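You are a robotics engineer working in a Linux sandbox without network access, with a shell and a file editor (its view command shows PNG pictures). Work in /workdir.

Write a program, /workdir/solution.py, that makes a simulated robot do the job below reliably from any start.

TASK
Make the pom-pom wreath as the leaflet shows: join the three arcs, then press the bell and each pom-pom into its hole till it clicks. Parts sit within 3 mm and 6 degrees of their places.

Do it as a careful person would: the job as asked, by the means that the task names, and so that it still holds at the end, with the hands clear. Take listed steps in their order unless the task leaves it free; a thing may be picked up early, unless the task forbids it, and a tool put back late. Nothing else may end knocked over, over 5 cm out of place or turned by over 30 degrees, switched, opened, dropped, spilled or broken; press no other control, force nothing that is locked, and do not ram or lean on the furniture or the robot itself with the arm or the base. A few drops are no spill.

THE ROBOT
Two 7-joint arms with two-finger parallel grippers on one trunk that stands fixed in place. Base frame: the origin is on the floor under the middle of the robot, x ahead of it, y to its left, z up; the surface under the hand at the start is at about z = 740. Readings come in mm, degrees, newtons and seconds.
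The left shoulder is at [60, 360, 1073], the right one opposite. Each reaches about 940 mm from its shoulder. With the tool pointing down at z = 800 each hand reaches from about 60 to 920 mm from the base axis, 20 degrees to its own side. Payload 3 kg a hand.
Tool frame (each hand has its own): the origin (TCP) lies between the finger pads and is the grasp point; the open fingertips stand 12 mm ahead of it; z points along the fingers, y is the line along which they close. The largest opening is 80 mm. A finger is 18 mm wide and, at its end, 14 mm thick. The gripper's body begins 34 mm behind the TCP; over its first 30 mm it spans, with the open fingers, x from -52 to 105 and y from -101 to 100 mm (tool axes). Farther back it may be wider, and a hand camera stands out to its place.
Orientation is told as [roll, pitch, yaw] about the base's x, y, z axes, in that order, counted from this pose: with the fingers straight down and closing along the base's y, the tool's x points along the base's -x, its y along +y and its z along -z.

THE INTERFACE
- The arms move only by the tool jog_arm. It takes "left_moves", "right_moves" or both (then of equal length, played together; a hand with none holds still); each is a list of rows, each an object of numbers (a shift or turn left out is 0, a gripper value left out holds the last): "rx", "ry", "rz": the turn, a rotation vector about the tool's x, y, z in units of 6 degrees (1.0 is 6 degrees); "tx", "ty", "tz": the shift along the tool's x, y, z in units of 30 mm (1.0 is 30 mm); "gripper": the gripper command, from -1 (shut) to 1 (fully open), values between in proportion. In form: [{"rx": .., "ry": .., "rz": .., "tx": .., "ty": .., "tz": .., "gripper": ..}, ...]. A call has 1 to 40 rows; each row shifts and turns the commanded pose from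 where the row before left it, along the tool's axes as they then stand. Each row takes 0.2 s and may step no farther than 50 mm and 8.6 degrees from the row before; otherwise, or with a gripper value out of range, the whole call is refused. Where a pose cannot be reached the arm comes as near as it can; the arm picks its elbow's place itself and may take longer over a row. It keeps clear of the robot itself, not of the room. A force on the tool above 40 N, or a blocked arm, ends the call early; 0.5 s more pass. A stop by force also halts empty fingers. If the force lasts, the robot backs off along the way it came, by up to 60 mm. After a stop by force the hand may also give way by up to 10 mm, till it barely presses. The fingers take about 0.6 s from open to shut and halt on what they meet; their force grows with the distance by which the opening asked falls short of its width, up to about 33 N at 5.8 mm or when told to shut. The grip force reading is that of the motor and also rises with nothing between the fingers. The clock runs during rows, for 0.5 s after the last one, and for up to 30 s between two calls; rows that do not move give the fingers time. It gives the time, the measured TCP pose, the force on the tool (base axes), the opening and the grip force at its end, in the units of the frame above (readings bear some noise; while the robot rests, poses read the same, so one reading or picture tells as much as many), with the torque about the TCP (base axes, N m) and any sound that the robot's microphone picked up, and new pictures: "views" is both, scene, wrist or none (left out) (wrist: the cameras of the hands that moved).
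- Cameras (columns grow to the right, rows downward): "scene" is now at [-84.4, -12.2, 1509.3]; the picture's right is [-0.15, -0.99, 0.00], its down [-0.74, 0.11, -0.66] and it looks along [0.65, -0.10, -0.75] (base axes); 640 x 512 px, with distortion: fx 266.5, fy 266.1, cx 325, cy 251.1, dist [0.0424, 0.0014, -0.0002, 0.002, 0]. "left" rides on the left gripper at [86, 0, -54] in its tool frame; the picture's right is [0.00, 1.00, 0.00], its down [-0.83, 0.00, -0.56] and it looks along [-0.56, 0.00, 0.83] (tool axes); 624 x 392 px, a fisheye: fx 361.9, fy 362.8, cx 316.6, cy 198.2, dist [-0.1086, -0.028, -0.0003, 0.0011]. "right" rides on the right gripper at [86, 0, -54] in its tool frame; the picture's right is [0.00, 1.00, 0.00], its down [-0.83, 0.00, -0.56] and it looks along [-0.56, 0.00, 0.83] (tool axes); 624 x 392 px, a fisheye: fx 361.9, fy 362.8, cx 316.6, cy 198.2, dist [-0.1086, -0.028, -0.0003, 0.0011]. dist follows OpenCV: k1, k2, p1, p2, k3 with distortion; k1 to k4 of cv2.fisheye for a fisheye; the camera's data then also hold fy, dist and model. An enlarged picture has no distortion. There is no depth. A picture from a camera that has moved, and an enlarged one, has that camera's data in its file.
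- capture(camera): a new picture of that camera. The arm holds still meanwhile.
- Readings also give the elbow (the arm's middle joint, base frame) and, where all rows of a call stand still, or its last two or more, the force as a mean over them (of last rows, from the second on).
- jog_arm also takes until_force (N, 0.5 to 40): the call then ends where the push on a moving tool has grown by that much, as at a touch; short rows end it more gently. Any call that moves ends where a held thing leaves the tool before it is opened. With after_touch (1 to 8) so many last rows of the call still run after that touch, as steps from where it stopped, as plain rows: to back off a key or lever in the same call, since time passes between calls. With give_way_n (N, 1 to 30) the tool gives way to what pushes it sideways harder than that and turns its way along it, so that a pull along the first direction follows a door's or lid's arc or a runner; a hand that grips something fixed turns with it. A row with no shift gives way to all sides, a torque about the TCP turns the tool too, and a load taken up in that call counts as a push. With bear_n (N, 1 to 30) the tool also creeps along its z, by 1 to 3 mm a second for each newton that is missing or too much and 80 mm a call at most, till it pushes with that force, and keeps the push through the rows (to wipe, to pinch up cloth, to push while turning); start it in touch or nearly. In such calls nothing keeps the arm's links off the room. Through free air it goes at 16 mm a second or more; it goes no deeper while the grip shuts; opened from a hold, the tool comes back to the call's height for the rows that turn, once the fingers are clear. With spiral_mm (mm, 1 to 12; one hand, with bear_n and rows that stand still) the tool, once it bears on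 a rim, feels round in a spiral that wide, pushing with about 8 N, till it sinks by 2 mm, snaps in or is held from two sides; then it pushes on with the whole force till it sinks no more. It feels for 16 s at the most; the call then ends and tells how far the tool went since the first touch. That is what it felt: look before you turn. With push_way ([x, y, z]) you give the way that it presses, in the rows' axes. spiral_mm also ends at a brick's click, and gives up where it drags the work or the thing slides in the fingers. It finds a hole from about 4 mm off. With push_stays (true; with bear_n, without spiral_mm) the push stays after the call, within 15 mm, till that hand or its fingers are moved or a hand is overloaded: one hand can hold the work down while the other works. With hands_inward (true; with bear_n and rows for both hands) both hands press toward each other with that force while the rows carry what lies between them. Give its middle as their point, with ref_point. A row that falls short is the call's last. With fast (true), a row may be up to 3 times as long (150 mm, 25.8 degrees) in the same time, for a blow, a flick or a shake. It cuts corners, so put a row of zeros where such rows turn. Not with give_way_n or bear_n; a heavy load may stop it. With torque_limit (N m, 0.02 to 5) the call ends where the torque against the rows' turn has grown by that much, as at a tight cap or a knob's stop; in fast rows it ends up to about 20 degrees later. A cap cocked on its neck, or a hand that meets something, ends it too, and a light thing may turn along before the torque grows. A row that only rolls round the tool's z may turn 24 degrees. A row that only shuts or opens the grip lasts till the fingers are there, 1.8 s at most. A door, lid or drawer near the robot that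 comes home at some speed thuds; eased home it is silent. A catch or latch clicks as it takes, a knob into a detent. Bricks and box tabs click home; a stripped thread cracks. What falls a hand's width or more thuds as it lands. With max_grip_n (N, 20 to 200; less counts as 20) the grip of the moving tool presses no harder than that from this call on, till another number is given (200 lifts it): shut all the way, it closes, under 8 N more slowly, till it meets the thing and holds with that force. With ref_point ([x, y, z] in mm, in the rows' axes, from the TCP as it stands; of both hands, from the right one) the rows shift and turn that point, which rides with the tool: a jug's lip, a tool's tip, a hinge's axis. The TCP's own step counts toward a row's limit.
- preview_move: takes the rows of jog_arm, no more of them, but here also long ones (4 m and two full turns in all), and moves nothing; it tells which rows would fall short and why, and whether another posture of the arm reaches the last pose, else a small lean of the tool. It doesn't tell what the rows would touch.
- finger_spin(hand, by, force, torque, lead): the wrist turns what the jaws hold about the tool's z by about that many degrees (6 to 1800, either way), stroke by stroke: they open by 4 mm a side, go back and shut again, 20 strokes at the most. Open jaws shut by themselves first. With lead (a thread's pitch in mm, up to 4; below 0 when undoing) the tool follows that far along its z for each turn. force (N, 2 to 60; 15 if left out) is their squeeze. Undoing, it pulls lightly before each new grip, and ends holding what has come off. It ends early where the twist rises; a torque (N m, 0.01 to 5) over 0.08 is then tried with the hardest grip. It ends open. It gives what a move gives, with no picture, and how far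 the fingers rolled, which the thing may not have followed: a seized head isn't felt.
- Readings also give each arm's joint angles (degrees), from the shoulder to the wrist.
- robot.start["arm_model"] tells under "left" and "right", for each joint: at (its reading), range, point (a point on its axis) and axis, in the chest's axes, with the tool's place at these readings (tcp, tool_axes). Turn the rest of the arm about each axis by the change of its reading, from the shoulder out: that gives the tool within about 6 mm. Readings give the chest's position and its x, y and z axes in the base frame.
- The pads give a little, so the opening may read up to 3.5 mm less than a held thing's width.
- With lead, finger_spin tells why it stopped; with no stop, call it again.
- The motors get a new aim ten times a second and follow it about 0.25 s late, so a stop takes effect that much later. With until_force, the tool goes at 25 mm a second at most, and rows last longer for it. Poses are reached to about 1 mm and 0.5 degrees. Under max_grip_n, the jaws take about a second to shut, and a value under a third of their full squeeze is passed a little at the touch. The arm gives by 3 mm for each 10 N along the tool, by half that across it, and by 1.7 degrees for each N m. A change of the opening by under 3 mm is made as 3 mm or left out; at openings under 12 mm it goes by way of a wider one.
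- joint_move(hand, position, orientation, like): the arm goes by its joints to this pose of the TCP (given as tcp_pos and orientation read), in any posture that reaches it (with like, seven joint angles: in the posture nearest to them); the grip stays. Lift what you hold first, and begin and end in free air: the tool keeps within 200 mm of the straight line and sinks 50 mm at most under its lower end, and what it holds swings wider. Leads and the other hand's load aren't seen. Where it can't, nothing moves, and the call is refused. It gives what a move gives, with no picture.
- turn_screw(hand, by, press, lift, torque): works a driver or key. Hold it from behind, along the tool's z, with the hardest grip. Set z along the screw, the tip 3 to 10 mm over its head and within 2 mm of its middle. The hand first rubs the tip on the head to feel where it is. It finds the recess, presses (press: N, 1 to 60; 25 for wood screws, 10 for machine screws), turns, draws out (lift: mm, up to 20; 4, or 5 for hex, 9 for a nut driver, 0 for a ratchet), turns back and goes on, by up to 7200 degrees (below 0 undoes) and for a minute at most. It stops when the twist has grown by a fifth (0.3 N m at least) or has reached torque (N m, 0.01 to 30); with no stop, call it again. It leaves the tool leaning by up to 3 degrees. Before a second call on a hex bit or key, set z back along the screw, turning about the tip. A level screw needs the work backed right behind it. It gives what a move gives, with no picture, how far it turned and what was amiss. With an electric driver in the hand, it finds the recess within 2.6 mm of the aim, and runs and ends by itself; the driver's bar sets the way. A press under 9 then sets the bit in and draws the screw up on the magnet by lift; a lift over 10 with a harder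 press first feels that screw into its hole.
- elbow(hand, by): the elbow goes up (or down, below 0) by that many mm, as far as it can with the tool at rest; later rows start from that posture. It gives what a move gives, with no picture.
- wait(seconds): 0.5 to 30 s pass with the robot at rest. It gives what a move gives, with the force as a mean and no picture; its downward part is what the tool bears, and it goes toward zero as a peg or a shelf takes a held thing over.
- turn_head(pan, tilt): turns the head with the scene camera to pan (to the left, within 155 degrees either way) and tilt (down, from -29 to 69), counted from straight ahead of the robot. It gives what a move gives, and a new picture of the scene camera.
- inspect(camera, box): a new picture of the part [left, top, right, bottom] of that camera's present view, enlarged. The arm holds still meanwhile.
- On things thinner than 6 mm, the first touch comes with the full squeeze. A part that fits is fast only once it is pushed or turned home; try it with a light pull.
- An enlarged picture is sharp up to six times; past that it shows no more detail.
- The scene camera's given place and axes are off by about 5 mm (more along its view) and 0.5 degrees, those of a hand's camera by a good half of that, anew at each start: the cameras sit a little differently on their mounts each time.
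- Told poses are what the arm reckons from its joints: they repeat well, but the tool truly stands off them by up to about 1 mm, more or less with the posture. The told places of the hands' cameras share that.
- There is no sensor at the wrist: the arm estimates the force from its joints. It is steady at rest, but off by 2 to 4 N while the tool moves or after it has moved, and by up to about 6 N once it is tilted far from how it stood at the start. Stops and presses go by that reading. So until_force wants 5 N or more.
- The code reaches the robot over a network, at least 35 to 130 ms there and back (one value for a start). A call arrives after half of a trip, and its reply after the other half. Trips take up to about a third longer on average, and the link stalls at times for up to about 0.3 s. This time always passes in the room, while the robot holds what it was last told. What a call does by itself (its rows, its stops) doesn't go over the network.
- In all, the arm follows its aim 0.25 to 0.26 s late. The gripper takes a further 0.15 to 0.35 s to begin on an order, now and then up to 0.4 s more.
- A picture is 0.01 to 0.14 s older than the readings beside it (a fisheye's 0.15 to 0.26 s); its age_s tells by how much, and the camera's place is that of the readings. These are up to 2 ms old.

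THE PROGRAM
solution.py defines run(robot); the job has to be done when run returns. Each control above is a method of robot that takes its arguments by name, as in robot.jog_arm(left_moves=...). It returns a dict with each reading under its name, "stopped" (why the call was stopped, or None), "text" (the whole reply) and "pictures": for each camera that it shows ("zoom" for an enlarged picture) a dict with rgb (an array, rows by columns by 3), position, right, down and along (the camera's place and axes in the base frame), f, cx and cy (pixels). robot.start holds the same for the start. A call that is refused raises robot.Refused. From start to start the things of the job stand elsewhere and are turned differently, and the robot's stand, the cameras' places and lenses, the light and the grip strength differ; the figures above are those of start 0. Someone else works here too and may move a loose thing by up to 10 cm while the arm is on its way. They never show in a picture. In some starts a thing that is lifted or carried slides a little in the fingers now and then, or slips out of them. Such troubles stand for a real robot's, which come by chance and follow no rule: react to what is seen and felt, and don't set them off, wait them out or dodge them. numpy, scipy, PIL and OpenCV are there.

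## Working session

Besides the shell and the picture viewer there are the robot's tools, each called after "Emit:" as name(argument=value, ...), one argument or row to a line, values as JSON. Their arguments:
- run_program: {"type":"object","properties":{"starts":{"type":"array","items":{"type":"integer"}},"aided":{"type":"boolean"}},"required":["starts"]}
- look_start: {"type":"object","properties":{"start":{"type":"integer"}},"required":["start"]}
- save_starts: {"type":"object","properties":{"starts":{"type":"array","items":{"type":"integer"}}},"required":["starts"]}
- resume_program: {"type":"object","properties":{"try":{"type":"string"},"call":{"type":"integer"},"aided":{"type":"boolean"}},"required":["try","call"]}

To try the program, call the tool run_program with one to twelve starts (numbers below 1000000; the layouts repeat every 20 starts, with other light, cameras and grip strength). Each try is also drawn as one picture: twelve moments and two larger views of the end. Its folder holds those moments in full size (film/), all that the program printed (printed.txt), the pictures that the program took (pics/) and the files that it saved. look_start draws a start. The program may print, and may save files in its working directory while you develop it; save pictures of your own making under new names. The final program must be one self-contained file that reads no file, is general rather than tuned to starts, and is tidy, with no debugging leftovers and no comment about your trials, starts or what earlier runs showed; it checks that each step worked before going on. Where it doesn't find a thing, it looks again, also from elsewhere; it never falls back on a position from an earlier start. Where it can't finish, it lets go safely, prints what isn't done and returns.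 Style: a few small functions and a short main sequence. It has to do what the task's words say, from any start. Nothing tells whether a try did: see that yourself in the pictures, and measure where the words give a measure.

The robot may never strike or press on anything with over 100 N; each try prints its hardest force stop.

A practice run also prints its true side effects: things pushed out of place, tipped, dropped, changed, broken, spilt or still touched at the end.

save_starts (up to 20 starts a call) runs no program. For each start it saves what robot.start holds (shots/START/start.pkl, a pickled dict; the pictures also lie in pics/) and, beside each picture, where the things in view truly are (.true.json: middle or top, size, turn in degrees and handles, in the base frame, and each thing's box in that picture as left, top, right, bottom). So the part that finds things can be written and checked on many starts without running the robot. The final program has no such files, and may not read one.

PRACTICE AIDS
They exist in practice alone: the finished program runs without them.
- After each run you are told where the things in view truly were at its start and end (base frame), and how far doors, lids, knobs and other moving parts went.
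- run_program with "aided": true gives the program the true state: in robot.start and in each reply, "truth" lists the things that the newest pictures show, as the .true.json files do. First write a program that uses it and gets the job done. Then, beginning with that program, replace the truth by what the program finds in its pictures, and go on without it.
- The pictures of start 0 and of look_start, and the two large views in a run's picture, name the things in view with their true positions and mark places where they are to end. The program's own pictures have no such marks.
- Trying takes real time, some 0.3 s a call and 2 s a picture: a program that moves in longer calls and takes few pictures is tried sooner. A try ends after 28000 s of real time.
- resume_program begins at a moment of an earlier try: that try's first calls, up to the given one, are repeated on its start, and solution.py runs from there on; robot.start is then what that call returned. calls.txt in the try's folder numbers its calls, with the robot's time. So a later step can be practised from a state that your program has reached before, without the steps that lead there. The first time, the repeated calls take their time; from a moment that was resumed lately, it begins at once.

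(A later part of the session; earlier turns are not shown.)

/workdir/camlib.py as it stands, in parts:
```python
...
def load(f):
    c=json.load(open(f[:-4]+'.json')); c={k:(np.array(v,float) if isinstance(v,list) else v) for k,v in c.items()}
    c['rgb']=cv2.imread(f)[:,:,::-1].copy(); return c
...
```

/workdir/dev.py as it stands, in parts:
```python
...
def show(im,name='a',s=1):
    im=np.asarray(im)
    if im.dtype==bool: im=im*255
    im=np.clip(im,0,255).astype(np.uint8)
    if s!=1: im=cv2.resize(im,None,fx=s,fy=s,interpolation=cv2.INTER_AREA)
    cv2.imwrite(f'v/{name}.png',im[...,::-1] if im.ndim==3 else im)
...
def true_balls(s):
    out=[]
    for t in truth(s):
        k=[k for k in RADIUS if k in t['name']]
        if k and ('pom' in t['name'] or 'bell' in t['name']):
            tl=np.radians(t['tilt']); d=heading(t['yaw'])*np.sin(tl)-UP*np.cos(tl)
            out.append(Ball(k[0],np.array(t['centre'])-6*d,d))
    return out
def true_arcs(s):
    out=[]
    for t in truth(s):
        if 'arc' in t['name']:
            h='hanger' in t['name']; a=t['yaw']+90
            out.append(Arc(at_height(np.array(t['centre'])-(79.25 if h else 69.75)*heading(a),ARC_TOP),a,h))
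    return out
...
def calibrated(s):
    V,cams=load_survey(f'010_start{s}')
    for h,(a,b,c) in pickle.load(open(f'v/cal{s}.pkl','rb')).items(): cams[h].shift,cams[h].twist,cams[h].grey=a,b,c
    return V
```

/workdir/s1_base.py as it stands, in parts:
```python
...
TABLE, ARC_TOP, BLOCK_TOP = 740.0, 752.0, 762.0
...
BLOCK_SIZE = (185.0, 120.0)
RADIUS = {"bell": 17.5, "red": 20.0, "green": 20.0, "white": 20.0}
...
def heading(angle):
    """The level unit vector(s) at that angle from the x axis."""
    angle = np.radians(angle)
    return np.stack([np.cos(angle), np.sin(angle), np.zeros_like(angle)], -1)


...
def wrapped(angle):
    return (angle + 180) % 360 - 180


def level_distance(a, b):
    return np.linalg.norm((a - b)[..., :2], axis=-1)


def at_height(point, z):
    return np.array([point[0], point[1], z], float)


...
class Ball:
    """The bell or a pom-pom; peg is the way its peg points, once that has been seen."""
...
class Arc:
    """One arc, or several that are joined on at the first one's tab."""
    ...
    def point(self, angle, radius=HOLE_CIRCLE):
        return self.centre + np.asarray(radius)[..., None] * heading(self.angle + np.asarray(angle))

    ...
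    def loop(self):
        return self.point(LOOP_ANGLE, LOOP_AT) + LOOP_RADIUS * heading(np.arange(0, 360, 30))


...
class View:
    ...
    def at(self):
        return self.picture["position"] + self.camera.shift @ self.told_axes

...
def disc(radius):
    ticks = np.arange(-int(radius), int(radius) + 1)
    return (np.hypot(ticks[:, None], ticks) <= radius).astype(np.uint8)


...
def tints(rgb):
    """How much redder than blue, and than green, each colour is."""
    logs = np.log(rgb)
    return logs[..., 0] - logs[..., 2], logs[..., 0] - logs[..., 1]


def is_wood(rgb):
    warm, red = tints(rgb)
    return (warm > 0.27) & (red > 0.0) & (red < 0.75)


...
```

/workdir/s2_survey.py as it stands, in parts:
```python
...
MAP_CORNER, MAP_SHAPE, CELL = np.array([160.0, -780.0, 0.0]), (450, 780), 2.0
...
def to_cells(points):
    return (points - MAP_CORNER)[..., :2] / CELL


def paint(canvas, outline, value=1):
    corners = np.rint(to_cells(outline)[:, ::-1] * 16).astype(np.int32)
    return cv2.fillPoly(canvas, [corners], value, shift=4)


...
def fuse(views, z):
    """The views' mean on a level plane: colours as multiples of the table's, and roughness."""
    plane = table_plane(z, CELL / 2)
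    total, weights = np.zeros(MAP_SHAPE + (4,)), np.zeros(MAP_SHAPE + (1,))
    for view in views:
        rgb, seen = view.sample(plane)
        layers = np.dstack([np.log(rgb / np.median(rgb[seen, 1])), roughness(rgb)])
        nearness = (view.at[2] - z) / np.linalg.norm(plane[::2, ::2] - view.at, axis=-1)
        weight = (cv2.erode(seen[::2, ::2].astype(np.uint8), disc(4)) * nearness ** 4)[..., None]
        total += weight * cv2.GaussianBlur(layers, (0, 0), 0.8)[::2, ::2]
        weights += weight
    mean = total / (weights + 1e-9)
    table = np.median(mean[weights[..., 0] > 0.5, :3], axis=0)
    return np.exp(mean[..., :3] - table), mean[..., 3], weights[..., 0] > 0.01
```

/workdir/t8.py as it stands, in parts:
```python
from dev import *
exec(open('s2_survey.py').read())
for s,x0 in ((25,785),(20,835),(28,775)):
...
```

```bash
cd /workdir && python3 - <<'E'
s=open('s2_survey.py').read()
s=s.replace("""    table = np.median(mean[weights[..., 0] > 0.5, :3], axis=0)
""","""    table = np.median(mean[(weights[..., 0] > 0.3) & (mean[..., 3] < 0.006), :3], axis=0)
""")
s+='''

def ball_masks(rgb, rough):
    warm, red = tints(rgb)
    return {"bell": (warm > 0.85) & (red < 0.7) & (rgb[..., 0] > 0.55),
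            "red": (red > 1.0) & (rough > 0.008),
            "green": (red < -0.5) & (rough > 0.008),
            "white": (warm > 0.02) & (warm < 0.27) & (abs(red) < 0.12) & (rough > 0.008) & (rgb[..., 1] > 0.85)}


def match(mask, kernel):
    return cv2.filter2D(mask.astype(np.float32), -1, kernel.astype(np.float32), borderType=cv2.BORDER_CONSTANT)


def spot_balls(masks):
    """Round patches of each kind, with a score of up to 1, the likeliest first."""
    found = []
    for kind, mask in masks.items():
        core = disc((RADIUS[kind] - 4) / CELL)
        rim = disc(31 / CELL) - np.pad(disc(25 / CELL), 3)
        score = match(mask, core / core.sum()) - match(mask, rim / rim.sum())
        score = cv2.GaussianBlur(score, (0, 0), 1.5)
        for cell in np.argwhere((score > 0.3) & (score == cv2.dilate(score, disc(28 / CELL)))):
            found.append((score[tuple(cell)], Ball(kind, at_height(MAP_CORNER[:2] + CELL * cell, 760))))
    return sorted(found, key=lambda pair: -pair[0])
'''
open('s2_survey.py','w').write(s)
E
cat > t9.py <<'E'
from dev import *
exec(open('s2_survey.py').read())
for s in range(20,30):
    if len(sys.argv)>1:
        V=calibrated(s); F=fuse(V,762),fuse(V,748); pickle.dump(F,open(f'v/fuse{s}.pkl','wb'))
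    F=pickle.load(open(f'v/fuse{s}.pkl','rb'))
    rgb,rough,seen=F[0]; T=true_balls(s); out=[]; n=0; err=[]; low={}
    for sc,b in spot_balls(ball_masks(rgb,rough)):
        d=min([level_distance(b.at,t.at) for t in T if t.kind==b.kind])
        if d<15: n+=1; err.append(d); low[b.kind]=round(float(sc),2)
        else: out.append((b.kind,round(float(sc),2),b.at[:2].astype(int).tolist()))
    print(s,n,'err',np.round(max(err),1),low,out)
E
python3 t9.py 1
```

```text
20 12 err 13.2 {'bell': 0.98, 'red': 0.91, 'green': 0.9, 'white': 0.67} [('red', 0.7, [726, -724]), ('white', 0.66, [632, 658]), ('white', 0.64, [632, 762]), ('white', 0.64, [1024, -742]), ('green', 0.64, [544, 632]), ('white', 0.63, [874, 182]), ('white', 0.61, [880, -236]), ('white', 0.59, [836, -616]), ('white', 0.57, [836, 100]), ('green', 0.57, [498, 652]), ('white', 0.56, [628, 700]), ('white', 0.56, [834, 174]), ('white', 0.56, [836, -232]), ('white', 0.53, [702, 726]), ('white', 0.53, [838, -700]), ('white', 0.53, [836, -762]), ('white', 0.53, [904, 144]), ('white', 0.53, [896, -4]), ('white', 0.53, [886, -174]), ('white', 0.52, [972, -756]), ('white', 0.52, [1042, 66]), ('white', 0.52, [972, -678]), ('white', 0.51, [838, -30]), ('white', 0.51, [924, -650]), ('white', 0.51, [978, 196]), ('white', 0.51, [900, 104]), ('white', 0.5, [890, -84]), ('white', 0.49, [1046, -702]), ('white', 0.49, [970, 250]), ('white', 0.48, [962, -150]), ('white', 0.48, [1038, -216]), ('white', 0.47, [970, -192]), ('white', 0.47, [1024, -80]), ('white', 0.47, [758, 768]), ('white', 0.45, [894, 64]), ('white', 0.44, [1040, 154]), ('white', 0.43, [834, -106]), ('white', 0.43, [834, -156]), ('white', 0.42, [920, -200]), ('white', 0.41, [954, 50]), ('white', 0.4, [966, -44]), ('white', 0.4, [978, 112]), ('white', 0.39, [1044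, -154]), ('white', 0.38, [1010, 24]), ('white', 0.38, [958, 6]), ('white', 0.38, [882, -760]), ('white', 0.37, [874, -130]), ('white', 0.37, [590, -146]), ('white', 0.36, [930, -600]), ('white', 0.36, [832, -70]), ('white', 0.36, [1020, 288]), ('white', 0.35, [834, -660]), ('red', 0.35, [448, 732]), ('white', 0.35, [962, -102]), ('bell', 0.35, [828, -724]), ('white', 0.35, [674, 684]), ('white', 0.34, [1040, 0]), ('bell', 0.33, [752, -764]), ('white', 0.31, [580, -214])]
21 12 err 13.4 {'green': 0.94, 'red': 0.95, 'white': 0.71, 'bell': 0.86} [('white', 0.79, [814, -206]), ('white', 0.68, [776, -712]), ('white', 0.65, [828, -158]), ('white', 0.61, [1008, 28]), ('white', 0.61, [798, 714]), ('white', 0.59, [802, 106]), ('white', 0.58, [1004, -178]), ('white', 0.58, [1008, -320]), ('white', 0.58, [834, 74]), ('white', 0.57, [1048, 148]), ('white', 0.57, [928, -228]), ('white', 0.57, [586, 564]), ('white', 0.57, [998, 124]), ('white', 0.57, [1050, -386]), ('green', 0.57, [446, 546]), ('white', 0.56, [754, 750]), ('white', 0.54, [968, -56]), ('white', 0.54, [1040, 238]), ('white', 0.53, [824, -254]), ('white', 0.53, [840, -76]), ('white', 0.52, [814, -6]), ('white', 0.51, [928, -268]), ('white', 0.51, [584, 760]), ('white', 0.5, [878, 12]), ('green', 0.5, [498, 534]), ('white', 0.5, [580, 598]), ('white', 0.5, [1050, -124]), ('white', 0.5, [784, -304]), ('white', 0.5, [584, 666]), ('white', 0.49, [674, 766]), ('white', 0.49, [880, 118]), ('white', 0.48, [884, -106]), ('white', 0.48, [1050, -26]), ('white', 0.47, [826, -314]), ('white', 0.47, [776, -106]), ('white', 0.47, [964, -310]), ('green', 0.46, [534, -740]), ('white', 0.45, [918, 136]), ('white', 0.44, [874, -212]), ('white', 0.44, [644, 598]), ('white', 0.44, [770, 26]), ('white', 0.44, [1004, -230]), ('white', 0.43,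 [882, -356]), ('white', 0.43, [872, -768]), ('white', 0.43, [702, 636]), ('white', 0.43, [1016, -84]), ('white', 0.42, [1046, -248]), ('white', 0.42, [1046, 20]), ('white', 0.41, [930, -6]), ('white', 0.41, [874, 60]), ('white', 0.4, [738, 660]), ('white', 0.4, [888, 760]), ('white', 0.39, [1008, -130]), ('white', 0.38, [1050, -206]), ('white', 0.38, [852, 734]), ('white', 0.38, [884, -282]), ('white', 0.37, [928, -172]), ('white', 0.37, [532, -298]), ('white', 0.37, [776, -174]), ('white', 0.35, [776, -234]), ('white', 0.35, [932, 48]), ('white', 0.34, [998, 224]), ('bell', 0.34, [304, 606]), ('white', 0.33, [968, -408]), ('white', 0.32, [630, 700]), ('white', 0.32, [1042, -448]), ('white', 0.31, [728, -752]), ('white', 0.31, [506, -262])]
22 12 err 13.1 {'red': 0.97, 'green': 0.93, 'white': 0.8, 'bell': 0.88} [('white', 0.72, [1034, 282]), ('white', 0.68, [1016, -58]), ('white', 0.65, [578, 760]), ('white', 0.64, [952, 148]), ('white', 0.64, [582, 708]), ('green', 0.62, [440, 698]), ('white', 0.61, [832, -42]), ('white', 0.59, [828, -188]), ('white', 0.59, [908, -666]), ('white', 0.58, [864, -196]), ('white', 0.57, [1038, 106]), ('white', 0.57, [780, -658]), ('white', 0.57, [824, 228]), ('white', 0.56, [948, -48]), ('white', 0.55, [898, -86]), ('white', 0.55, [854, 192]), ('white', 0.54, [908, 230]), ('white', 0.54, [862, -738]), ('white', 0.53, [1030, 58]), ('white', 0.53, [786, -566]), ('white', 0.53, [784, 222]), ('white', 0.53, [832, -122]), ('white', 0.53, [1032, 10]), ('white', 0.51, [786, -182]), ('white', 0.51, [954, 78]), ('red', 0.51, [678, -674]), ('white', 0.5, [896, -32]), ('white', 0.5, [958, -674]), ('green', 0.5, [492, 686]), ('white', 0.5, [838, 96]), ('white', 0.5, [938, -722]), ('white', 0.47, [780, -700]), ('white', 0.47, [902, -612]), ('white', 0.47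, [838, 60]), ('white', 0.47, [988, 30]), ('white', 0.46, [788, 20]), ('white', 0.44, [898, 34]), ('white', 0.44, [908, 172]), ('white', 0.43, [776, -762]), ('white', 0.42, [1018, -750]), ('green', 0.41, [520, 726]), ('white', 0.41, [1026, -196]), ('white', 0.41, [530, 182]), ('white', 0.41, [784, 146]), ('white', 0.4, [952, -136]), ('white', 0.4, [826, -578]), ('white', 0.4, [1036, 210]), ('white', 0.4, [958, 224]), ('white', 0.39, [900, 90]), ('white', 0.38, [784, 96]), ('white', 0.38, [1034, -720]), ('white', 0.37, [992, 132]), ('white', 0.36, [824, -702]), ('white', 0.36, [980, -716]), ('white', 0.36, [782, -106]), ('bell', 0.35, [308, 762]), ('white', 0.35, [780, -608]), ('white', 0.35, [948, -10]), ('white', 0.34, [904, -130]), ('bell', 0.34, [708, -592]), ('white', 0.33, [578, -22]), ('white', 0.33, [964, -624]), ('white', 0.32, [1030, 172])]
23 12 err 11.6 {'red': 0.97, 'green': 0.96, 'white': 0.76, 'bell': 0.83} [('white', 0.73, [828, -178]), ('bell', 0.73, [552, 748]), ('white', 0.72, [780, -668]), ('green', 0.71, [496, 584]), ('white', 0.69, [780, -760]), ('white', 0.66, [584, 608]), ('white', 0.65, [1030, -146]), ('white', 0.64, [1036, 252]), ('white', 0.63, [1034, 66]), ('white', 0.61, [834, -288]), ('white', 0.59, [846, -52]), ('white', 0.58, [948, -242]), ('white', 0.58, [1040, -46]), ('white', 0.56, [906, -736]), ('white', 0.55, [844, -128]), ('white', 0.55, [946, -206]), ('white', 0.54, [788, 124]), ('green', 0.53, [446, 600]), ('white', 0.52, [848, 100]), ('white', 0.51, [994, 124]), ('white', 0.51, [580, 654]), ('white', 0.51, [628, 762]), ('white', 0.51, [738, 760]), ('white', 0.51, [972, -768]), ('white', 0.5, [576, 764]), ('white', 0.5, [790, -278]), ('white', 0.5, [586, 714]), ('red', 0.5, [690, -768]), ('white', 0.5, [832, -224]), ('white', 0.48,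 [790, -80]), ('white', 0.48, [898, -296]), ('white', 0.48, [832, -762]), ('white', 0.47, [944, 78]), ('white', 0.46, [644, 664]), ('white', 0.46, [946, 132]), ('white', 0.46, [786, 50]), ('white', 0.46, [832, 18]), ('white', 0.46, [898, -168]), ('white', 0.45, [786, -10]), ('white', 0.45, [990, -20]), ('white', 0.44, [1034, 168]), ('white', 0.43, [894, -332]), ('white', 0.43, [950, -86]), ('white', 0.43, [904, 50]), ('white', 0.42, [1040, -264]), ('white', 0.42, [898, -78]), ('white', 0.41, [872, -710]), ('white', 0.4, [938, -36]), ('white', 0.39, [454, -90]), ('white', 0.39, [338, -52]), ('white', 0.39, [580, 18]), ('white', 0.38, [686, 700]), ('white', 0.38, [786, -152]), ('white', 0.38, [1042, -202]), ('white', 0.38, [896, -256]), ('white', 0.38, [734, -678]), ('white', 0.37, [1030, 16]), ('white', 0.37, [1024, -228]), ('white', 0.35, [492, -220]), ('white', 0.35, [906, 140]), ('bell', 0.34, [304, 658]), ('white', 0.34, [986, -108]), ('white', 0.34, [1028, -90]), ('white', 0.33, [956, -146]), ('white', 0.33, [954, 24]), ('white', 0.33, [1040, -404]), ('white', 0.33, [946, -360]), ('white', 0.33, [622, 630]), ('white', 0.32, [996, -384]), ('white', 0.32, [470, -8])]
24 12 err 12.9 {'red': 0.96, 'green': 0.95, 'white': 0.84, 'bell': 0.9} [('white', 0.73, [980, -352]), ('white', 0.71, [822, -234]), ('white', 0.7, [1030, -340]), ('white', 0.68, [908, 92]), ('white', 0.67, [1028, 150]), ('white', 0.67, [1032, -158]), ('white', 0.65, [838, -188]), ('white', 0.65, [838, -56]), ('white', 0.64, [778, -714]), ('white', 0.64, [946, -302]), ('white', 0.61, [754, 758]), ('white', 0.6, [584, 564]), ('white', 0.6, [836, -276]), ('white', 0.6, [1034, -14]), ('white', 0.59, [1010, 62]), ('white', 0.57, [848, 46]), ('white', 0.55, [942, 102]), ('green', 0.55, [444, 548]), ('white', 0.54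, [786, 74]), ('white', 0.53, [582, 758]), ('white', 0.53, [796, 716]), ('white', 0.52, [1036, -278]), ('white', 0.51, [788, -330]), ('white', 0.51, [894, -228]), ('white', 0.5, [828, -346]), ('white', 0.5, [950, 54]), ('white', 0.5, [580, 616]), ('white', 0.5, [584, 668]), ('white', 0.49, [1000, -116]), ('white', 0.49, [948, -154]), ('white', 0.49, [856, 98]), ('white', 0.49, [988, 174]), ('green', 0.48, [534, -742]), ('white', 0.48, [544, 48]), ('white', 0.47, [672, 768]), ('white', 0.46, [982, -182]), ('white', 0.46, [784, -58]), ('white', 0.45, [896, -166]), ('green', 0.45, [494, 534]), ('white', 0.45, [640, 602]), ('white', 0.45, [784, 0]), ('white', 0.44, [788, -132]), ('white', 0.44, [702, 642]), ('white', 0.43, [898, 32]), ('white', 0.42, [868, -770]), ('white', 0.42, [872, 760]), ('white', 0.41, [852, -106]), ('white', 0.41, [884, -388]), ('white', 0.41, [1040, -230]), ('white', 0.41, [758, 682]), ('white', 0.39, [1046, -112]), ('white', 0.39, [944, -96]), ('white', 0.39, [784, -202]), ('white', 0.38, [842, 738]), ('white', 0.38, [906, -60]), ('white', 0.38, [902, -270]), ('white', 0.37, [962, -240]), ('white', 0.37, [1042, -490]), ('white', 0.36, [570, -260]), ('white', 0.36, [784, -260]), ('white', 0.36, [726, -752]), ('bell', 0.36, [300, 608]), ('white', 0.35, [692, 728]), ('white', 0.33, [966, -444]), ('white', 0.31, [626, 700]), ('white', 0.31, [986, 120]), ('white', 0.3, [1018, -66])]
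25 12 err 14.8 {'red': 0.95, 'green': 0.94, 'white': 0.72, 'bell': 0.83} [('white', 0.73, [1032, 158]), ('white', 0.69, [980, -346]), ('white', 0.67, [908, 88]), ('white', 0.67, [1038, -10]), ('white', 0.66, [824, -234]), ('white', 0.64, [836, -188]), ('white', 0.63, [832, -278]), ('white', 0.63, [1030, -338]), ('white', 0.62, [944, 102]), ('white', 0.61, [698, 638]), ('white', 0.61, [840, -58]), ('white', 0.59, [990, 176]), ('white', 0.59, [946, -298]), ('white', 0.59, [1010, 68]), ('green', 0.58, [498, 534]), ('white', 0.58, [1030, -198]), ('white', 0.57, [778, -714]), ('white', 0.55, [580, 758]), ('white', 0.55, [660, 762]), ('white', 0.55, [854, 98]), ('green', 0.54, [446, 546]), ('white', 0.53, [586, 564]), ('white', 0.53, [988, -94]), ('white', 0.51, [906, -266]), ('white', 0.51, [580, 598]), ('white', 0.49, [898, 30]), ('white', 0.49, [846, 48]), ('green', 0.49, [536, -742]), ('white', 0.48, [842, -364]), ('white', 0.48, [952, 56]), ('white', 0.47, [788, 2]), ('white', 0.47, [890, -388]), ('white', 0.46, [854, -106]), ('white', 0.45, [650, -222]), ('white', 0.45, [946, 8]), ('white', 0.45, [894, -226]), ('white', 0.45, [1036, -276]), ('white', 0.45, [870, -768]), ('white', 0.44, [900, -142]), ('white', 0.44, [952, -150]), ('white', 0.44, [786, -58]), ('white', 0.44, [790, -128]), ('white', 0.44, [948, -232]), ('white', 0.44, [584, 666]), ('white', 0.42, [1030, -156]), ('white', 0.41, [758, 754]), ('white', 0.41, [640, 594]), ('white', 0.39, [596, -38]), ('white', 0.38, [786, -260]), ('white', 0.38, [784, -200]), ('white', 0.37, [738, 706]), ('white', 0.37, [780, -170]), ('white', 0.36, [978, -182]), ('white', 0.36, [1046, 46]), ('white', 0.35, [624, 728]), ('white', 0.35, [798, 722]), ('white', 0.34, [734, -760]), ('white', 0.33, [478, -284]), ('white', 0.33, [896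, -322]), ('white', 0.33, [990, 122]), ('white', 0.32, [906, -60]), ('white', 0.31, [944, -430]), ('white', 0.3, [986, -456]), ('white', 0.3, [638, 630])]
26 12 err 6.5 {'green': 0.96, 'red': 0.96, 'white': 0.8, 'bell': 0.89} [('white', 0.73, [824, -178]), ('white', 0.68, [778, -762]), ('white', 0.65, [582, 610]), ('white', 0.64, [1034, 64]), ('white', 0.63, [942, -238]), ('white', 0.61, [1030, 168]), ('white', 0.59, [1038, -42]), ('white', 0.58, [780, -668]), ('white', 0.58, [846, -50]), ('green', 0.58, [496, 588]), ('white', 0.57, [1030, -144]), ('white', 0.56, [842, -128]), ('white', 0.56, [944, -196]), ('white', 0.54, [572, 762]), ('white', 0.53, [906, -738]), ('white', 0.53, [850, 100]), ('white', 0.53, [832, -290]), ('bell', 0.52, [546, 750]), ('white', 0.51, [578, 658]), ('green', 0.51, [442, 600]), ('white', 0.51, [990, 124]), ('white', 0.51, [970, -768]), ('white', 0.5, [788, -278]), ('white', 0.49, [624, 762]), ('red', 0.49, [688, -770]), ('white', 0.48, [750, 764]), ('white', 0.48, [642, 668]), ('white', 0.48, [786, 56]), ('white', 0.47, [788, -78]), ('white', 0.47, [946, 80]), ('white', 0.46, [584, 714]), ('white', 0.46, [894, -168]), ('white', 0.45, [840, 52]), ('white', 0.45, [830, -226]), ('white', 0.45, [942, 136]), ('white', 0.44, [988, -20]), ('white', 0.44, [1030, 248]), ('white', 0.43, [786, -12]), ('white', 0.43, [894, -336]), ('white', 0.43, [830, 18]), ('white', 0.42, [902, 52]), ('white', 0.42, [910, 140]), ('white', 0.42, [892, -296]), ('white', 0.42, [684, 702]), ('white', 0.41, [818, 130]), ('white', 0.41, [1016, -216]), ('white', 0.41, [1034, -260]), ('white', 0.41, [894, -90]), ('white', 0.4, [936, -38]), ('white', 0.4, [862, -706]), ('white', 0.39, [952, 26]), ('white', 0.38, [784, -150]), ('white', 0.37, [784, -210]), ('white', 0.37, [564,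 -46]), ('white', 0.37, [948, -86]), ('white', 0.37, [1032, 120]), ('white', 0.37, [538, -82]), ('white', 0.37, [1026, 18]), ('white', 0.36, [896, -256]), ('white', 0.36, [618, 64]), ('white', 0.35, [948, -142]), ('white', 0.35, [1026, -86]), ('white', 0.35, [620, 630]), ('white', 0.33, [1040, -404]), ('white', 0.32, [828, -764]), ('white', 0.31, [944, -360]), ('bell', 0.31, [300, 658]), ('white', 0.3, [992, -382])]
27 12 err 11.2 {'green': 0.96, 'red': 0.97, 'white': 0.79, 'bell': 0.89} [('white', 0.81, [826, 230]), ('white', 0.65, [996, 458]), ('white', 0.64, [778, -764]), ('white', 0.6, [846, -98]), ('white', 0.59, [838, 172]), ('white', 0.56, [944, 288]), ('white', 0.55, [784, 330]), ('white', 0.54, [940, 100]), ('white', 0.54, [1018, 230]), ('white', 0.53, [968, 434]), ('white', 0.51, [1024, -652]), ('white', 0.51, [784, -546]), ('white', 0.51, [814, 344]), ('white', 0.51, [780, -670]), ('white', 0.5, [792, -472]), ('white', 0.49, [784, 128]), ('white', 0.49, [824, -608]), ('red', 0.48, [680, -576]), ('white', 0.47, [1014, 108]), ('white', 0.46, [1018, 164]), ('white', 0.46, [902, -566]), ('white', 0.46, [774, -712]), ('white', 0.46, [890, 394]), ('white', 0.45, [1016, 338]), ('white', 0.45, [782, 264]), ('white', 0.45, [896, 358]), ('white', 0.45, [902, -658]), ('white', 0.44, [784, -606]), ('white', 0.44, [858, 318]), ('white', 0.43, [534, 230]), ('white', 0.43, [892, 232]), ('white', 0.42, [892, -768]), ('white', 0.42, [840, 290]), ('white', 0.42, [504, 214]), ('white', 0.41, [894, 24]), ('white', 0.41, [950, -668]), ('white', 0.41, [988, -734]), ('white', 0.41, [938, 344]), ('white', 0.4, [976, 134]), ('white', 0.4, [780, 206]), ('white', 0.4, [780, 0]), ('white', 0.4, [778, 58]), ('white', 0.4, [820, 42]), ('white', 0.39, [844, -22]), ('white', 0.39, [1030, 386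]), ('white', 0.39, [900, -32]), ('white', 0.39, [892, 138]), ('white', 0.38, [890, 270]), ('white', 0.37, [836, 82]), ('white', 0.37, [958, -4]), ('white', 0.37, [954, -770]), ('white', 0.36, [864, -620]), ('white', 0.35, [1046, 288]), ('white', 0.35, [938, -718]), ('white', 0.35, [820, -64]), ('white', 0.35, [906, 184]), ('white', 0.35, [942, 230]), ('white', 0.35, [936, -90]), ('white', 0.35, [904, 302]), ('white', 0.34, [786, -66]), ('bell', 0.34, [718, -428]), ('white', 0.34, [832, -568]), ('white', 0.33, [940, 148]), ('white', 0.32, [880, 72]), ('white', 0.32, [534, 4]), ('white', 0.31, [832, -692]), ('white', 0.31, [990, 262]), ('white', 0.31, [870, -522]), ('white', 0.3, [1058, 486])]
28 12 err 11.1 {'green': 0.93, 'red': 0.96, 'white': 0.77, 'bell': 0.92} [('white', 0.74, [820, 180]), ('white', 0.71, [930, 42]), ('white', 0.65, [834, 120]), ('white', 0.62, [932, 236]), ('white', 0.61, [784, -764]), ('white', 0.55, [908, -666]), ('white', 0.54, [990, 396]), ('white', 0.53, [956, 372]), ('white', 0.53, [784, -668]), ('white', 0.53, [776, 288]), ('white', 0.52, [812, 296]), ('white', 0.51, [842, -70]), ('white', 0.5, [894, -766]), ('white', 0.5, [956, -670]), ('white', 0.5, [1016, 134]), ('white', 0.5, [820, 244]), ('white', 0.5, [1042, -662]), ('white', 0.48, [792, -470]), ('white', 0.48, [442, 242]), ('white', 0.47, [778, 84]), ('white', 0.47, [890, 348]), ('white', 0.46, [1018, 210]), ('white', 0.46, [784, -554]), ('white', 0.46, [780, -114]), ('white', 0.46, [890, -136]), ('white', 0.46, [884, 304]), ('white', 0.46, [772, 158]), ('white', 0.46, [772, 216]), ('red', 0.46, [680, -578]), ('white', 0.45, [886, 80]), ('white', 0.45, [884, 178]), ('white', 0.45, [814, -24]), ('white', 0.44, [932, 92]), ('white', 0.43, [906, -610]), ('white', 0.43, [938, -74]), ('white',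 0.42, [890, -92]), ('white', 0.42, [920, -30]), ('white', 0.42, [814, -116]), ('white', 0.42, [1018, 318]), ('white', 0.42, [864, -618]), ('white', 0.41, [386, 172]), ('white', 0.41, [1002, 42]), ('white', 0.41, [786, -606]), ('white', 0.41, [876, -4]), ('white', 0.41, [778, -706]), ('white', 0.4, [1050, 72]), ('white', 0.4, [828, -604]), ('white', 0.39, [940, -720]), ('white', 0.39, [902, 128]), ('white', 0.39, [1054, 254]), ('white', 0.38, [820, 28]), ('white', 0.38, [964, 312]), ('white', 0.38, [890, 264]), ('white', 0.38, [344, 166]), ('white', 0.38, [992, -736]), ('white', 0.37, [1048, 392]), ('white', 0.36, [774, -44]), ('white', 0.36, [984, -238]), ('white', 0.36, [1012, -708]), ('white', 0.35, [772, 12]), ('white', 0.35, [834, -570]), ('white', 0.35, [1042, 428]), ('white', 0.34, [936, -126]), ('white', 0.34, [368, 104]), ('white', 0.34, [952, -770]), ('white', 0.34, [1040, -270]), ('white', 0.33, [970, 218]), ('white', 0.33, [1050, 26]), ('white', 0.32, [902, -560]), ('white', 0.31, [932, 156])]
29 11 err 12.6 {'red': 0.97, 'green': 0.82, 'white': 0.52, 'bell': 0.88} [('white', 0.94, [610, 156]), ('white', 0.8, [1030, -70]), ('white', 0.68, [586, 764]), ('green', 0.66, [494, 636]), ('white', 0.65, [584, 656]), ('white', 0.65, [778, -760]), ('white', 0.6, [1000, -138]), ('white', 0.6, [832, -176]), ('white', 0.59, [778, -702]), ('white', 0.58, [776, -660]), ('white', 0.57, [952, 82]), ('white', 0.56, [830, -238]), ('white', 0.56, [820, 178]), ('white', 0.56, [1040, -738]), ('white', 0.55, [838, 24]), ('white', 0.54, [786, 172]), ('white', 0.54, [1040, 30]), ('white', 0.54, [684, 764]), ('white', 0.54, [904, -674]), ('white', 0.52, [786, -230]), ('white', 0.51, [1028, -16]), ('white', 0.51, [906, -728]), ('white', 0.51, [788, -616]), ('white', 0.5, [1022, 92]), ('white',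 0.49, [582, 720]), ('white', 0.49, [992, 50]), ('white', 0.49, [994, -714]), ('white', 0.49, [644, 724]), ('white', 0.48, [898, -54]), ('white', 0.48, [952, -738]), ('white', 0.47, [896, -146]), ('white', 0.47, [790, -30]), ('white', 0.47, [828, 72]), ('white', 0.47, [1034, 196]), ('white', 0.47, [848, -78]), ('green', 0.46, [444, 644]), ('white', 0.46, [912, 192]), ('white', 0.44, [952, 138]), ('white', 0.44, [936, 24]), ('white', 0.44, [728, -748]), ('white', 0.44, [822, -128]), ('white', 0.43, [786, 98]), ('white', 0.43, [992, 230]), ('white', 0.43, [846, 142]), ('white', 0.43, [1026, -224]), ('white', 0.42, [786, 40]), ('white', 0.42, [908, 104]), ('white', 0.42, [964, 284]), ('white', 0.41, [956, -206]), ('white', 0.4, [784, -160]), ('white', 0.4, [840, -638]), ('white', 0.39, [784, -102]), ('white', 0.39, [900, -238]), ('white', 0.38, [940, -172]), ('white', 0.38, [1032, 132]), ('red', 0.38, [676, -728]), ('white', 0.37, [904, -190]), ('white', 0.37, [896, -108]), ('white', 0.37, [978, -768]), ('white', 0.36, [456, -174]), ('white', 0.35, [824, -756]), ('white', 0.34, [884, 52]), ('white', 0.34, [994, -32]), ('white', 0.34, [950, -76]), ('white', 0.33, [484, -210]), ('white', 0.33, [944, -690]), ('white', 0.33, [950, -122]), ('white', 0.33, [1038, -328]), ('white', 0.31, [622, 682]), ('bell', 0.31, [308, 708]), ('white', 0.31, [890, 148]), ('white', 0.31, [942, -292]), ('white', 0.31, [642, -676]), ('bell', 0.31, [698, -760]), ('white', 0.3, [1044, 246])]
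```

```bash
cd /workdir && cat > t9.py <<'E'
from dev import *
exec(open('s2_survey.py').read())
ims=[]
for s in range(20,30):
    F=pickle.load(open(f'v/fuse{s}.pkl','rb'))
    rgb,rough,seen=F[0]; T=true_balls(s); C=spot_balls(ball_masks(rgb,rough)); out=[]
    for t in T:
        sc,b=min([c for c in C if c[1].kind==t.kind],key=lambda c:level_distance(c[1].at,t.at))
        if level_distance(b.at,t.at)>6 or sc<0.7:
            out.append((t.kind,round(float(sc),2),t.at.round().astype(int).tolist(),(b.at-t.at)[:2].round().astype(int).tolist()))
            i,j=np.rint(to_cells(t.at)).astype(int); ims.append(rgb[i-25:i+26,j-25:j+26][::-1,::-1]*140)
    print(s,out)
while len(ims)%9: ims.append(ims[0]*0)
show(np.vstack([np.hstack(ims[i:i+9]) for i in range(0,len(ims),9)]),s=3)
E
python3 t9.py
```

```text
20 [('red', 0.91, [816, 55, 760], [-6, -7]), ('white', 0.67, [891, 321, 760], [1, 13]), ('white', 0.69, [569, -428, 760], [-11, 6])]
21 [('red', 0.95, [747, -50, 760], [1, 12]), ('green', 0.97, [349, 91, 760], [7, 11])]
22 [('white', 0.88, [521, -22, 760], [3, 10]), ('white', 0.89, [673, -189, 760], [-3, 13]), ('green', 0.97, [568, 56, 760], [0, 6])]
23 [('green', 0.96, [705, -268, 761], [-3, -10]), ('green', 0.96, [560, 366, 760], [10, -6]), ('green', 0.96, [373, -141, 760], [-3, 7])]
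24 [('red', 0.97, [572, 284, 760], [-6, 8]), ('white', 0.86, [587, 29, 772], [-1, -13]), ('green', 0.96, [597, 310, 760], [9, 6]), ('green', 0.97, [678, -157, 771], [-4, -11])]
25 [('white', 0.76, [764, 73, 760], [-8, 13]), ('bell', 0.83, [698, -424, 757], [10, 2]), ('white', 0.72, [547, -80, 760], [9, 2]), ('white', 0.86, [628, -572, 760], [6, 10]), ('green', 0.94, [755, 35, 760], [1, -9])]
26 [('bell', 0.89, [659, -296, 757], [-3, 6])]
27 [('white', 0.89, [605, -73, 760], [3, -11]), ('green', 0.96, [614, 195, 760], [0, -9])]
28 [('bell', 0.92, [479, -254, 758], [-7, 4]), ('white', 0.79, [521, 212, 760], [11, -2]), ('green', 0.97, [714, 85, 772], [-4, -5]), ('green', 0.93, [539, 510, 760], [1, -6])]
29 [('white', 0.96, [493, 174, 759], [-9, 4]), ('bell', 0.88, [651, -219, 757], [-1, -9]), ('white', 0.94, [613, 171, 759], [-3, -15]), ('green', 0.83, [692, 74, 760], [12, -2]), ('white', 0.52, [596, -445, 760], [-10, 5]), ('green', 0.82, [683, 112, 760], [11, 2])]
```

View /workdir/v/a.png

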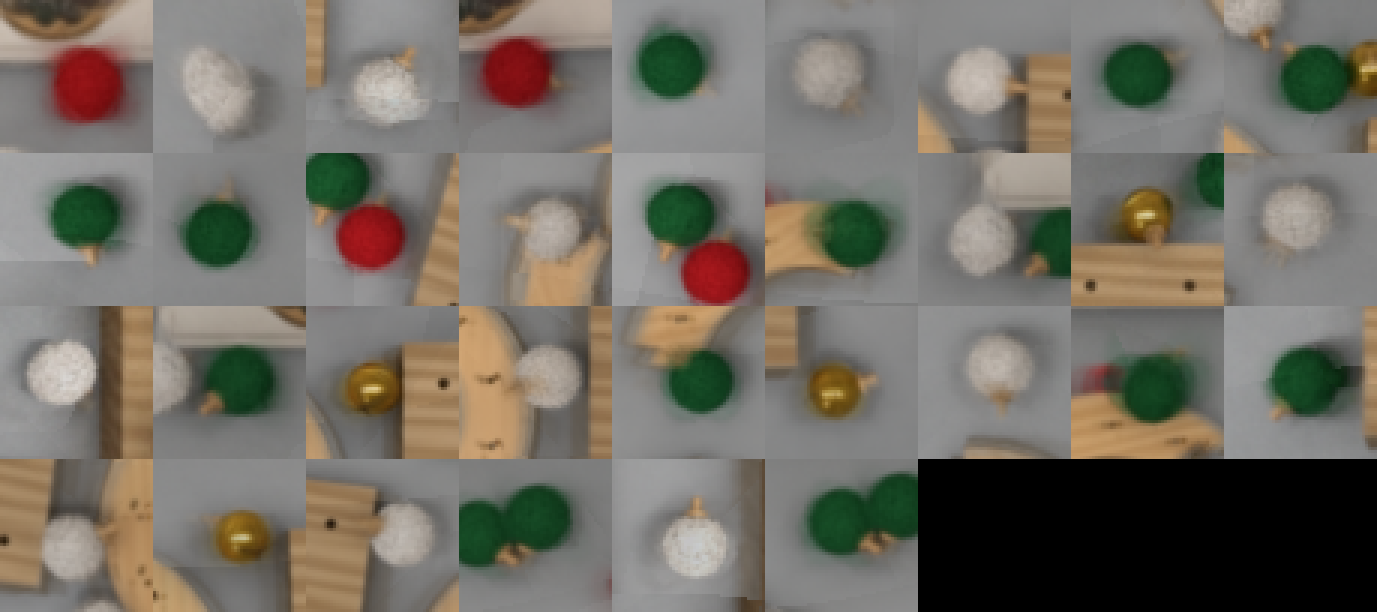

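```bash
cd /workdir && cat >> s2_survey.py <<'E'


def opened(mask, radius):
    return cv2.morphologyEx(mask.astype(np.uint8), cv2.MORPH_OPEN, disc(radius / CELL)) > 0


def grown(mask, margin):
    return cv2.dilate(mask.astype(np.uint8), disc(margin / CELL)) > 0


def fit_shapes(wood, outline_of, angles, least):
    """Places and angles at which a shape covers wood and has little wood round it, best first."""
    reach = int(135 / CELL)
    middle = MAP_CORNER + CELL * reach * (X + Y)
    best, best_angle = np.zeros(MAP_SHAPE), np.zeros(MAP_SHAPE)
    for angle in angles:
        inside = paint(np.zeros((2 * reach + 1,) * 2, np.uint8), outline_of(middle, angle)) > 0
        border = grown(inside, 10) & ~grown(inside, 2)
        score = match(wood, inside / inside.sum() - border / border.sum())
        best_angle[score > best] = angle
        best = np.maximum(best, score)
    taken = np.zeros(MAP_SHAPE, np.uint8)
    peaks = np.argwhere((best > least) & (best == cv2.dilate(best, disc(3))))
    for cell in sorted(map(tuple, peaks), key=lambda cell: -best[cell]):
        place = MAP_CORNER + CELL * np.array([*cell, 0])
        inside = paint(np.zeros_like(taken), outline_of(place, best_angle[cell])) > 0
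        if taken[inside].mean() < 0.25:
            taken[inside] = 1
            yield best[cell], place, best_angle[cell]


def block_outline(middle, angle):
    corners = np.array([[1, 1], [1, -1], [-1, -1], [-1, 1]]) * BLOCK_SIZE / 2
    return middle + corners @ heading([angle, angle + 90])


def spot_arcs(wood, red, count):
    """Arcs, or rows of that many joined arcs; each with the share of red at its loop's place."""
    def outline(centre, angle):
        return Arc(centre, angle, False, count).outline()

    for score, centre, angle in fit_shapes(wood, outline, range(0, 120 if count == 3 else 360, 2), 0.5):
        arc = Arc(at_height(centre, ARC_TOP), angle, False, count)
        yield score, arc, red[paint(np.zeros(MAP_SHAPE, np.uint8), arc.loop()) > 0].mean()


def foreign_heights(foreign, paper):
    """A guess at what else stands on the table: it rises steeply inward, a leaflet from its foot."""
    depth = CELL * cv2.distanceTransform(foreign.astype(np.uint8), cv2.DIST_L2, 5)
    rows = np.arange(MAP_SHAPE[0])[:, None]
    behind_foot = CELL * (rows - np.maximum.accumulate(np.where(paper, 0, rows)))
    return TABLE + np.minimum(2 * np.maximum(depth, behind_foot) + 10 * foreign, 275)
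E
cat > t10.py <<'E'
from dev import *
exec(open('s2_survey.py').read())
ims=[]
for s in range(20,30):
    F=pickle.load(open(f'v/fuse{s}.pkl','rb')); t0=time.time()
    rgb,rough,seen=F[0]; C=spot_balls(ball_masks(rgb,rough)); low,_,seen=F[1]
    warm,red=tints(low)
    busy=(abs(warm)>0.09)|(abs(red)>0.07)|(low[...,1]<0.55)|~seen
    covered=np.zeros(MAP_SHAPE,np.uint8)
    for sc,b in C:
        if sc>0.75: paint(covered,b.at+22*heading(np.arange(0,360,20)))
    wood=np.where(covered,0.6,cv2.morphologyEx(is_wood(low).astype(np.uint8),cv2.MORPH_CLOSE,disc(2)))
    blocks=list(fit_shapes(wood,block_outline,range(0,180,2),0.4))
    arcs=list(spot_arcs(wood,(red>0.8)&(covered==0),1))
    T=true_arcs(s)
    def err(a):
        t=min(T,key=lambda t:level_distance(t.point(0),a.point(0))); return int(level_distance(t.point(0),a.point(0))),int(wrapped(t.angle-a.angle))
    print(s,round(time.time()-t0,1),'blocks',[(round(float(b[0]),2),int(b[1][1])) for b in blocks],'arcs',[(round(float(sc),2),*err(a),round(float(r),2)) for sc,a,r in arcs])
    im=np.clip(low*140,0,255).astype(np.uint8); im[busy&~is_wood(low)]//=2
    im=np.ascontiguousarray(im)
    for o in [block_outline(p,a) for _,p,a in blocks]+[a.outline() for _,a,_ in arcs]: cv2.polylines(im,[np.rint(to_cells(o)[:,::-1]).astype(np.int32)],True,(0,0,255))
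    ims.append(im[::-1,::-1])
show(np.vstack([np.hstack(ims[i:i+2]) for i in (0,4,8)]))
E
python3 t10.py
```

```text
20 3.6 blocks [(0.78, 256), (0.7, -330), (0.61, -584), (0.58, 674), (0.52, -592), (0.5, -16), (0.43, -18)] arcs [(0.92, 0, -1, 0.0), (0.85, 4, 1, 0.5), (0.77, 2, -1, 0.0), (0.51, 311, -89, 0.0)]
21 3.6 blocks [(0.94, 176), (0.89, -418), (0.66, -686), (0.56, -686), (0.51, 568), (0.43, -102), (0.42, 16)] arcs [(0.97, 1, -1, 0.0), (0.88, 2, -1, 0.0), (0.82, 0, 1, 0.49)]
22 3.5 blocks [(0.94, 300), (0.81, -272), (0.61, -526), (0.57, -540), (0.53, 696), (0.43, -16)] arcs [(0.93, 1, 0, 0.0), (0.9, 2, 0, 0.0), (0.9, 1, 1, 0.45), (0.51, 559, -88, 0.0)]
23 3.6 blocks [(0.92, 224), (0.87, -370), (0.61, -640), (0.54, 610), (0.53, -638), (0.44, -24), (0.42, -40)] arcs [(0.97, 0, -1, 0.0), (0.92, 1, 0, 0.5), (0.89, 2, 0, 0.0)]
24 3.6 blocks [(0.93, 186), (0.91, -420), (0.67, -690), (0.56, -688), (0.51, 568), (0.45, -284), (0.42, -16)] arcs [(0.93, 1, 0, 0.0), (0.77, 2, 0, 0.0), (0.75, 4, -1, 0.37)]
25 3.6 blocks [(0.88, 156), (0.79, -418), (0.68, -688), (0.53, -688), (0.51, 566), (0.42, -108), (0.41, -272)] arcs [(0.96, 2, -1, 0.0), (0.95, 1, -1, 0.0), (0.89, 2, 0, 0.55)]
26 3.5 blocks [(0.95, 210), (0.84, -370), (0.62, -640), (0.53, 622), (0.53, -640), (0.43, -80)] arcs [(0.98, 0, 0, 0.0), (0.93, 1, 0, 0.4), (0.8, 2, 0, 0.0)]
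27 3.5 blocks [(0.88, -170), (0.86, 420), (0.58, -414), (0.58, -434), (0.46, 148), (0.41, -34), (0.41, 348), (0.41, 136)] arcs [(0.97, 0, 0, 0.0), (0.93, 1, -1, 0.0), (0.81, 0, 0, 0.5), (0.5, 353, 72, 0.0)]
28 3.5 blocks [(0.88, 408), (0.82, -164), (0.6, -434), (0.58, -414), (0.43, 126), (0.41, 178)] arcs [(0.98, 2, 1, 0.0), (0.84, 1, 0, 0.0), (0.78, 1, 1, 0.0), (0.5, 610, -141, 0.0)]
29 3.4 blocks [(0.87, 248), (0.8, -326), (0.63, -584), (0.56, 672), (0.54, -590), (0.47, -48), (0.42, 106), (0.42, 654)] arcs [(0.94, 0, 0, 0.0), (0.9, 1, 1, 0.0), (0.77, 0, 0, 0.48)]
```

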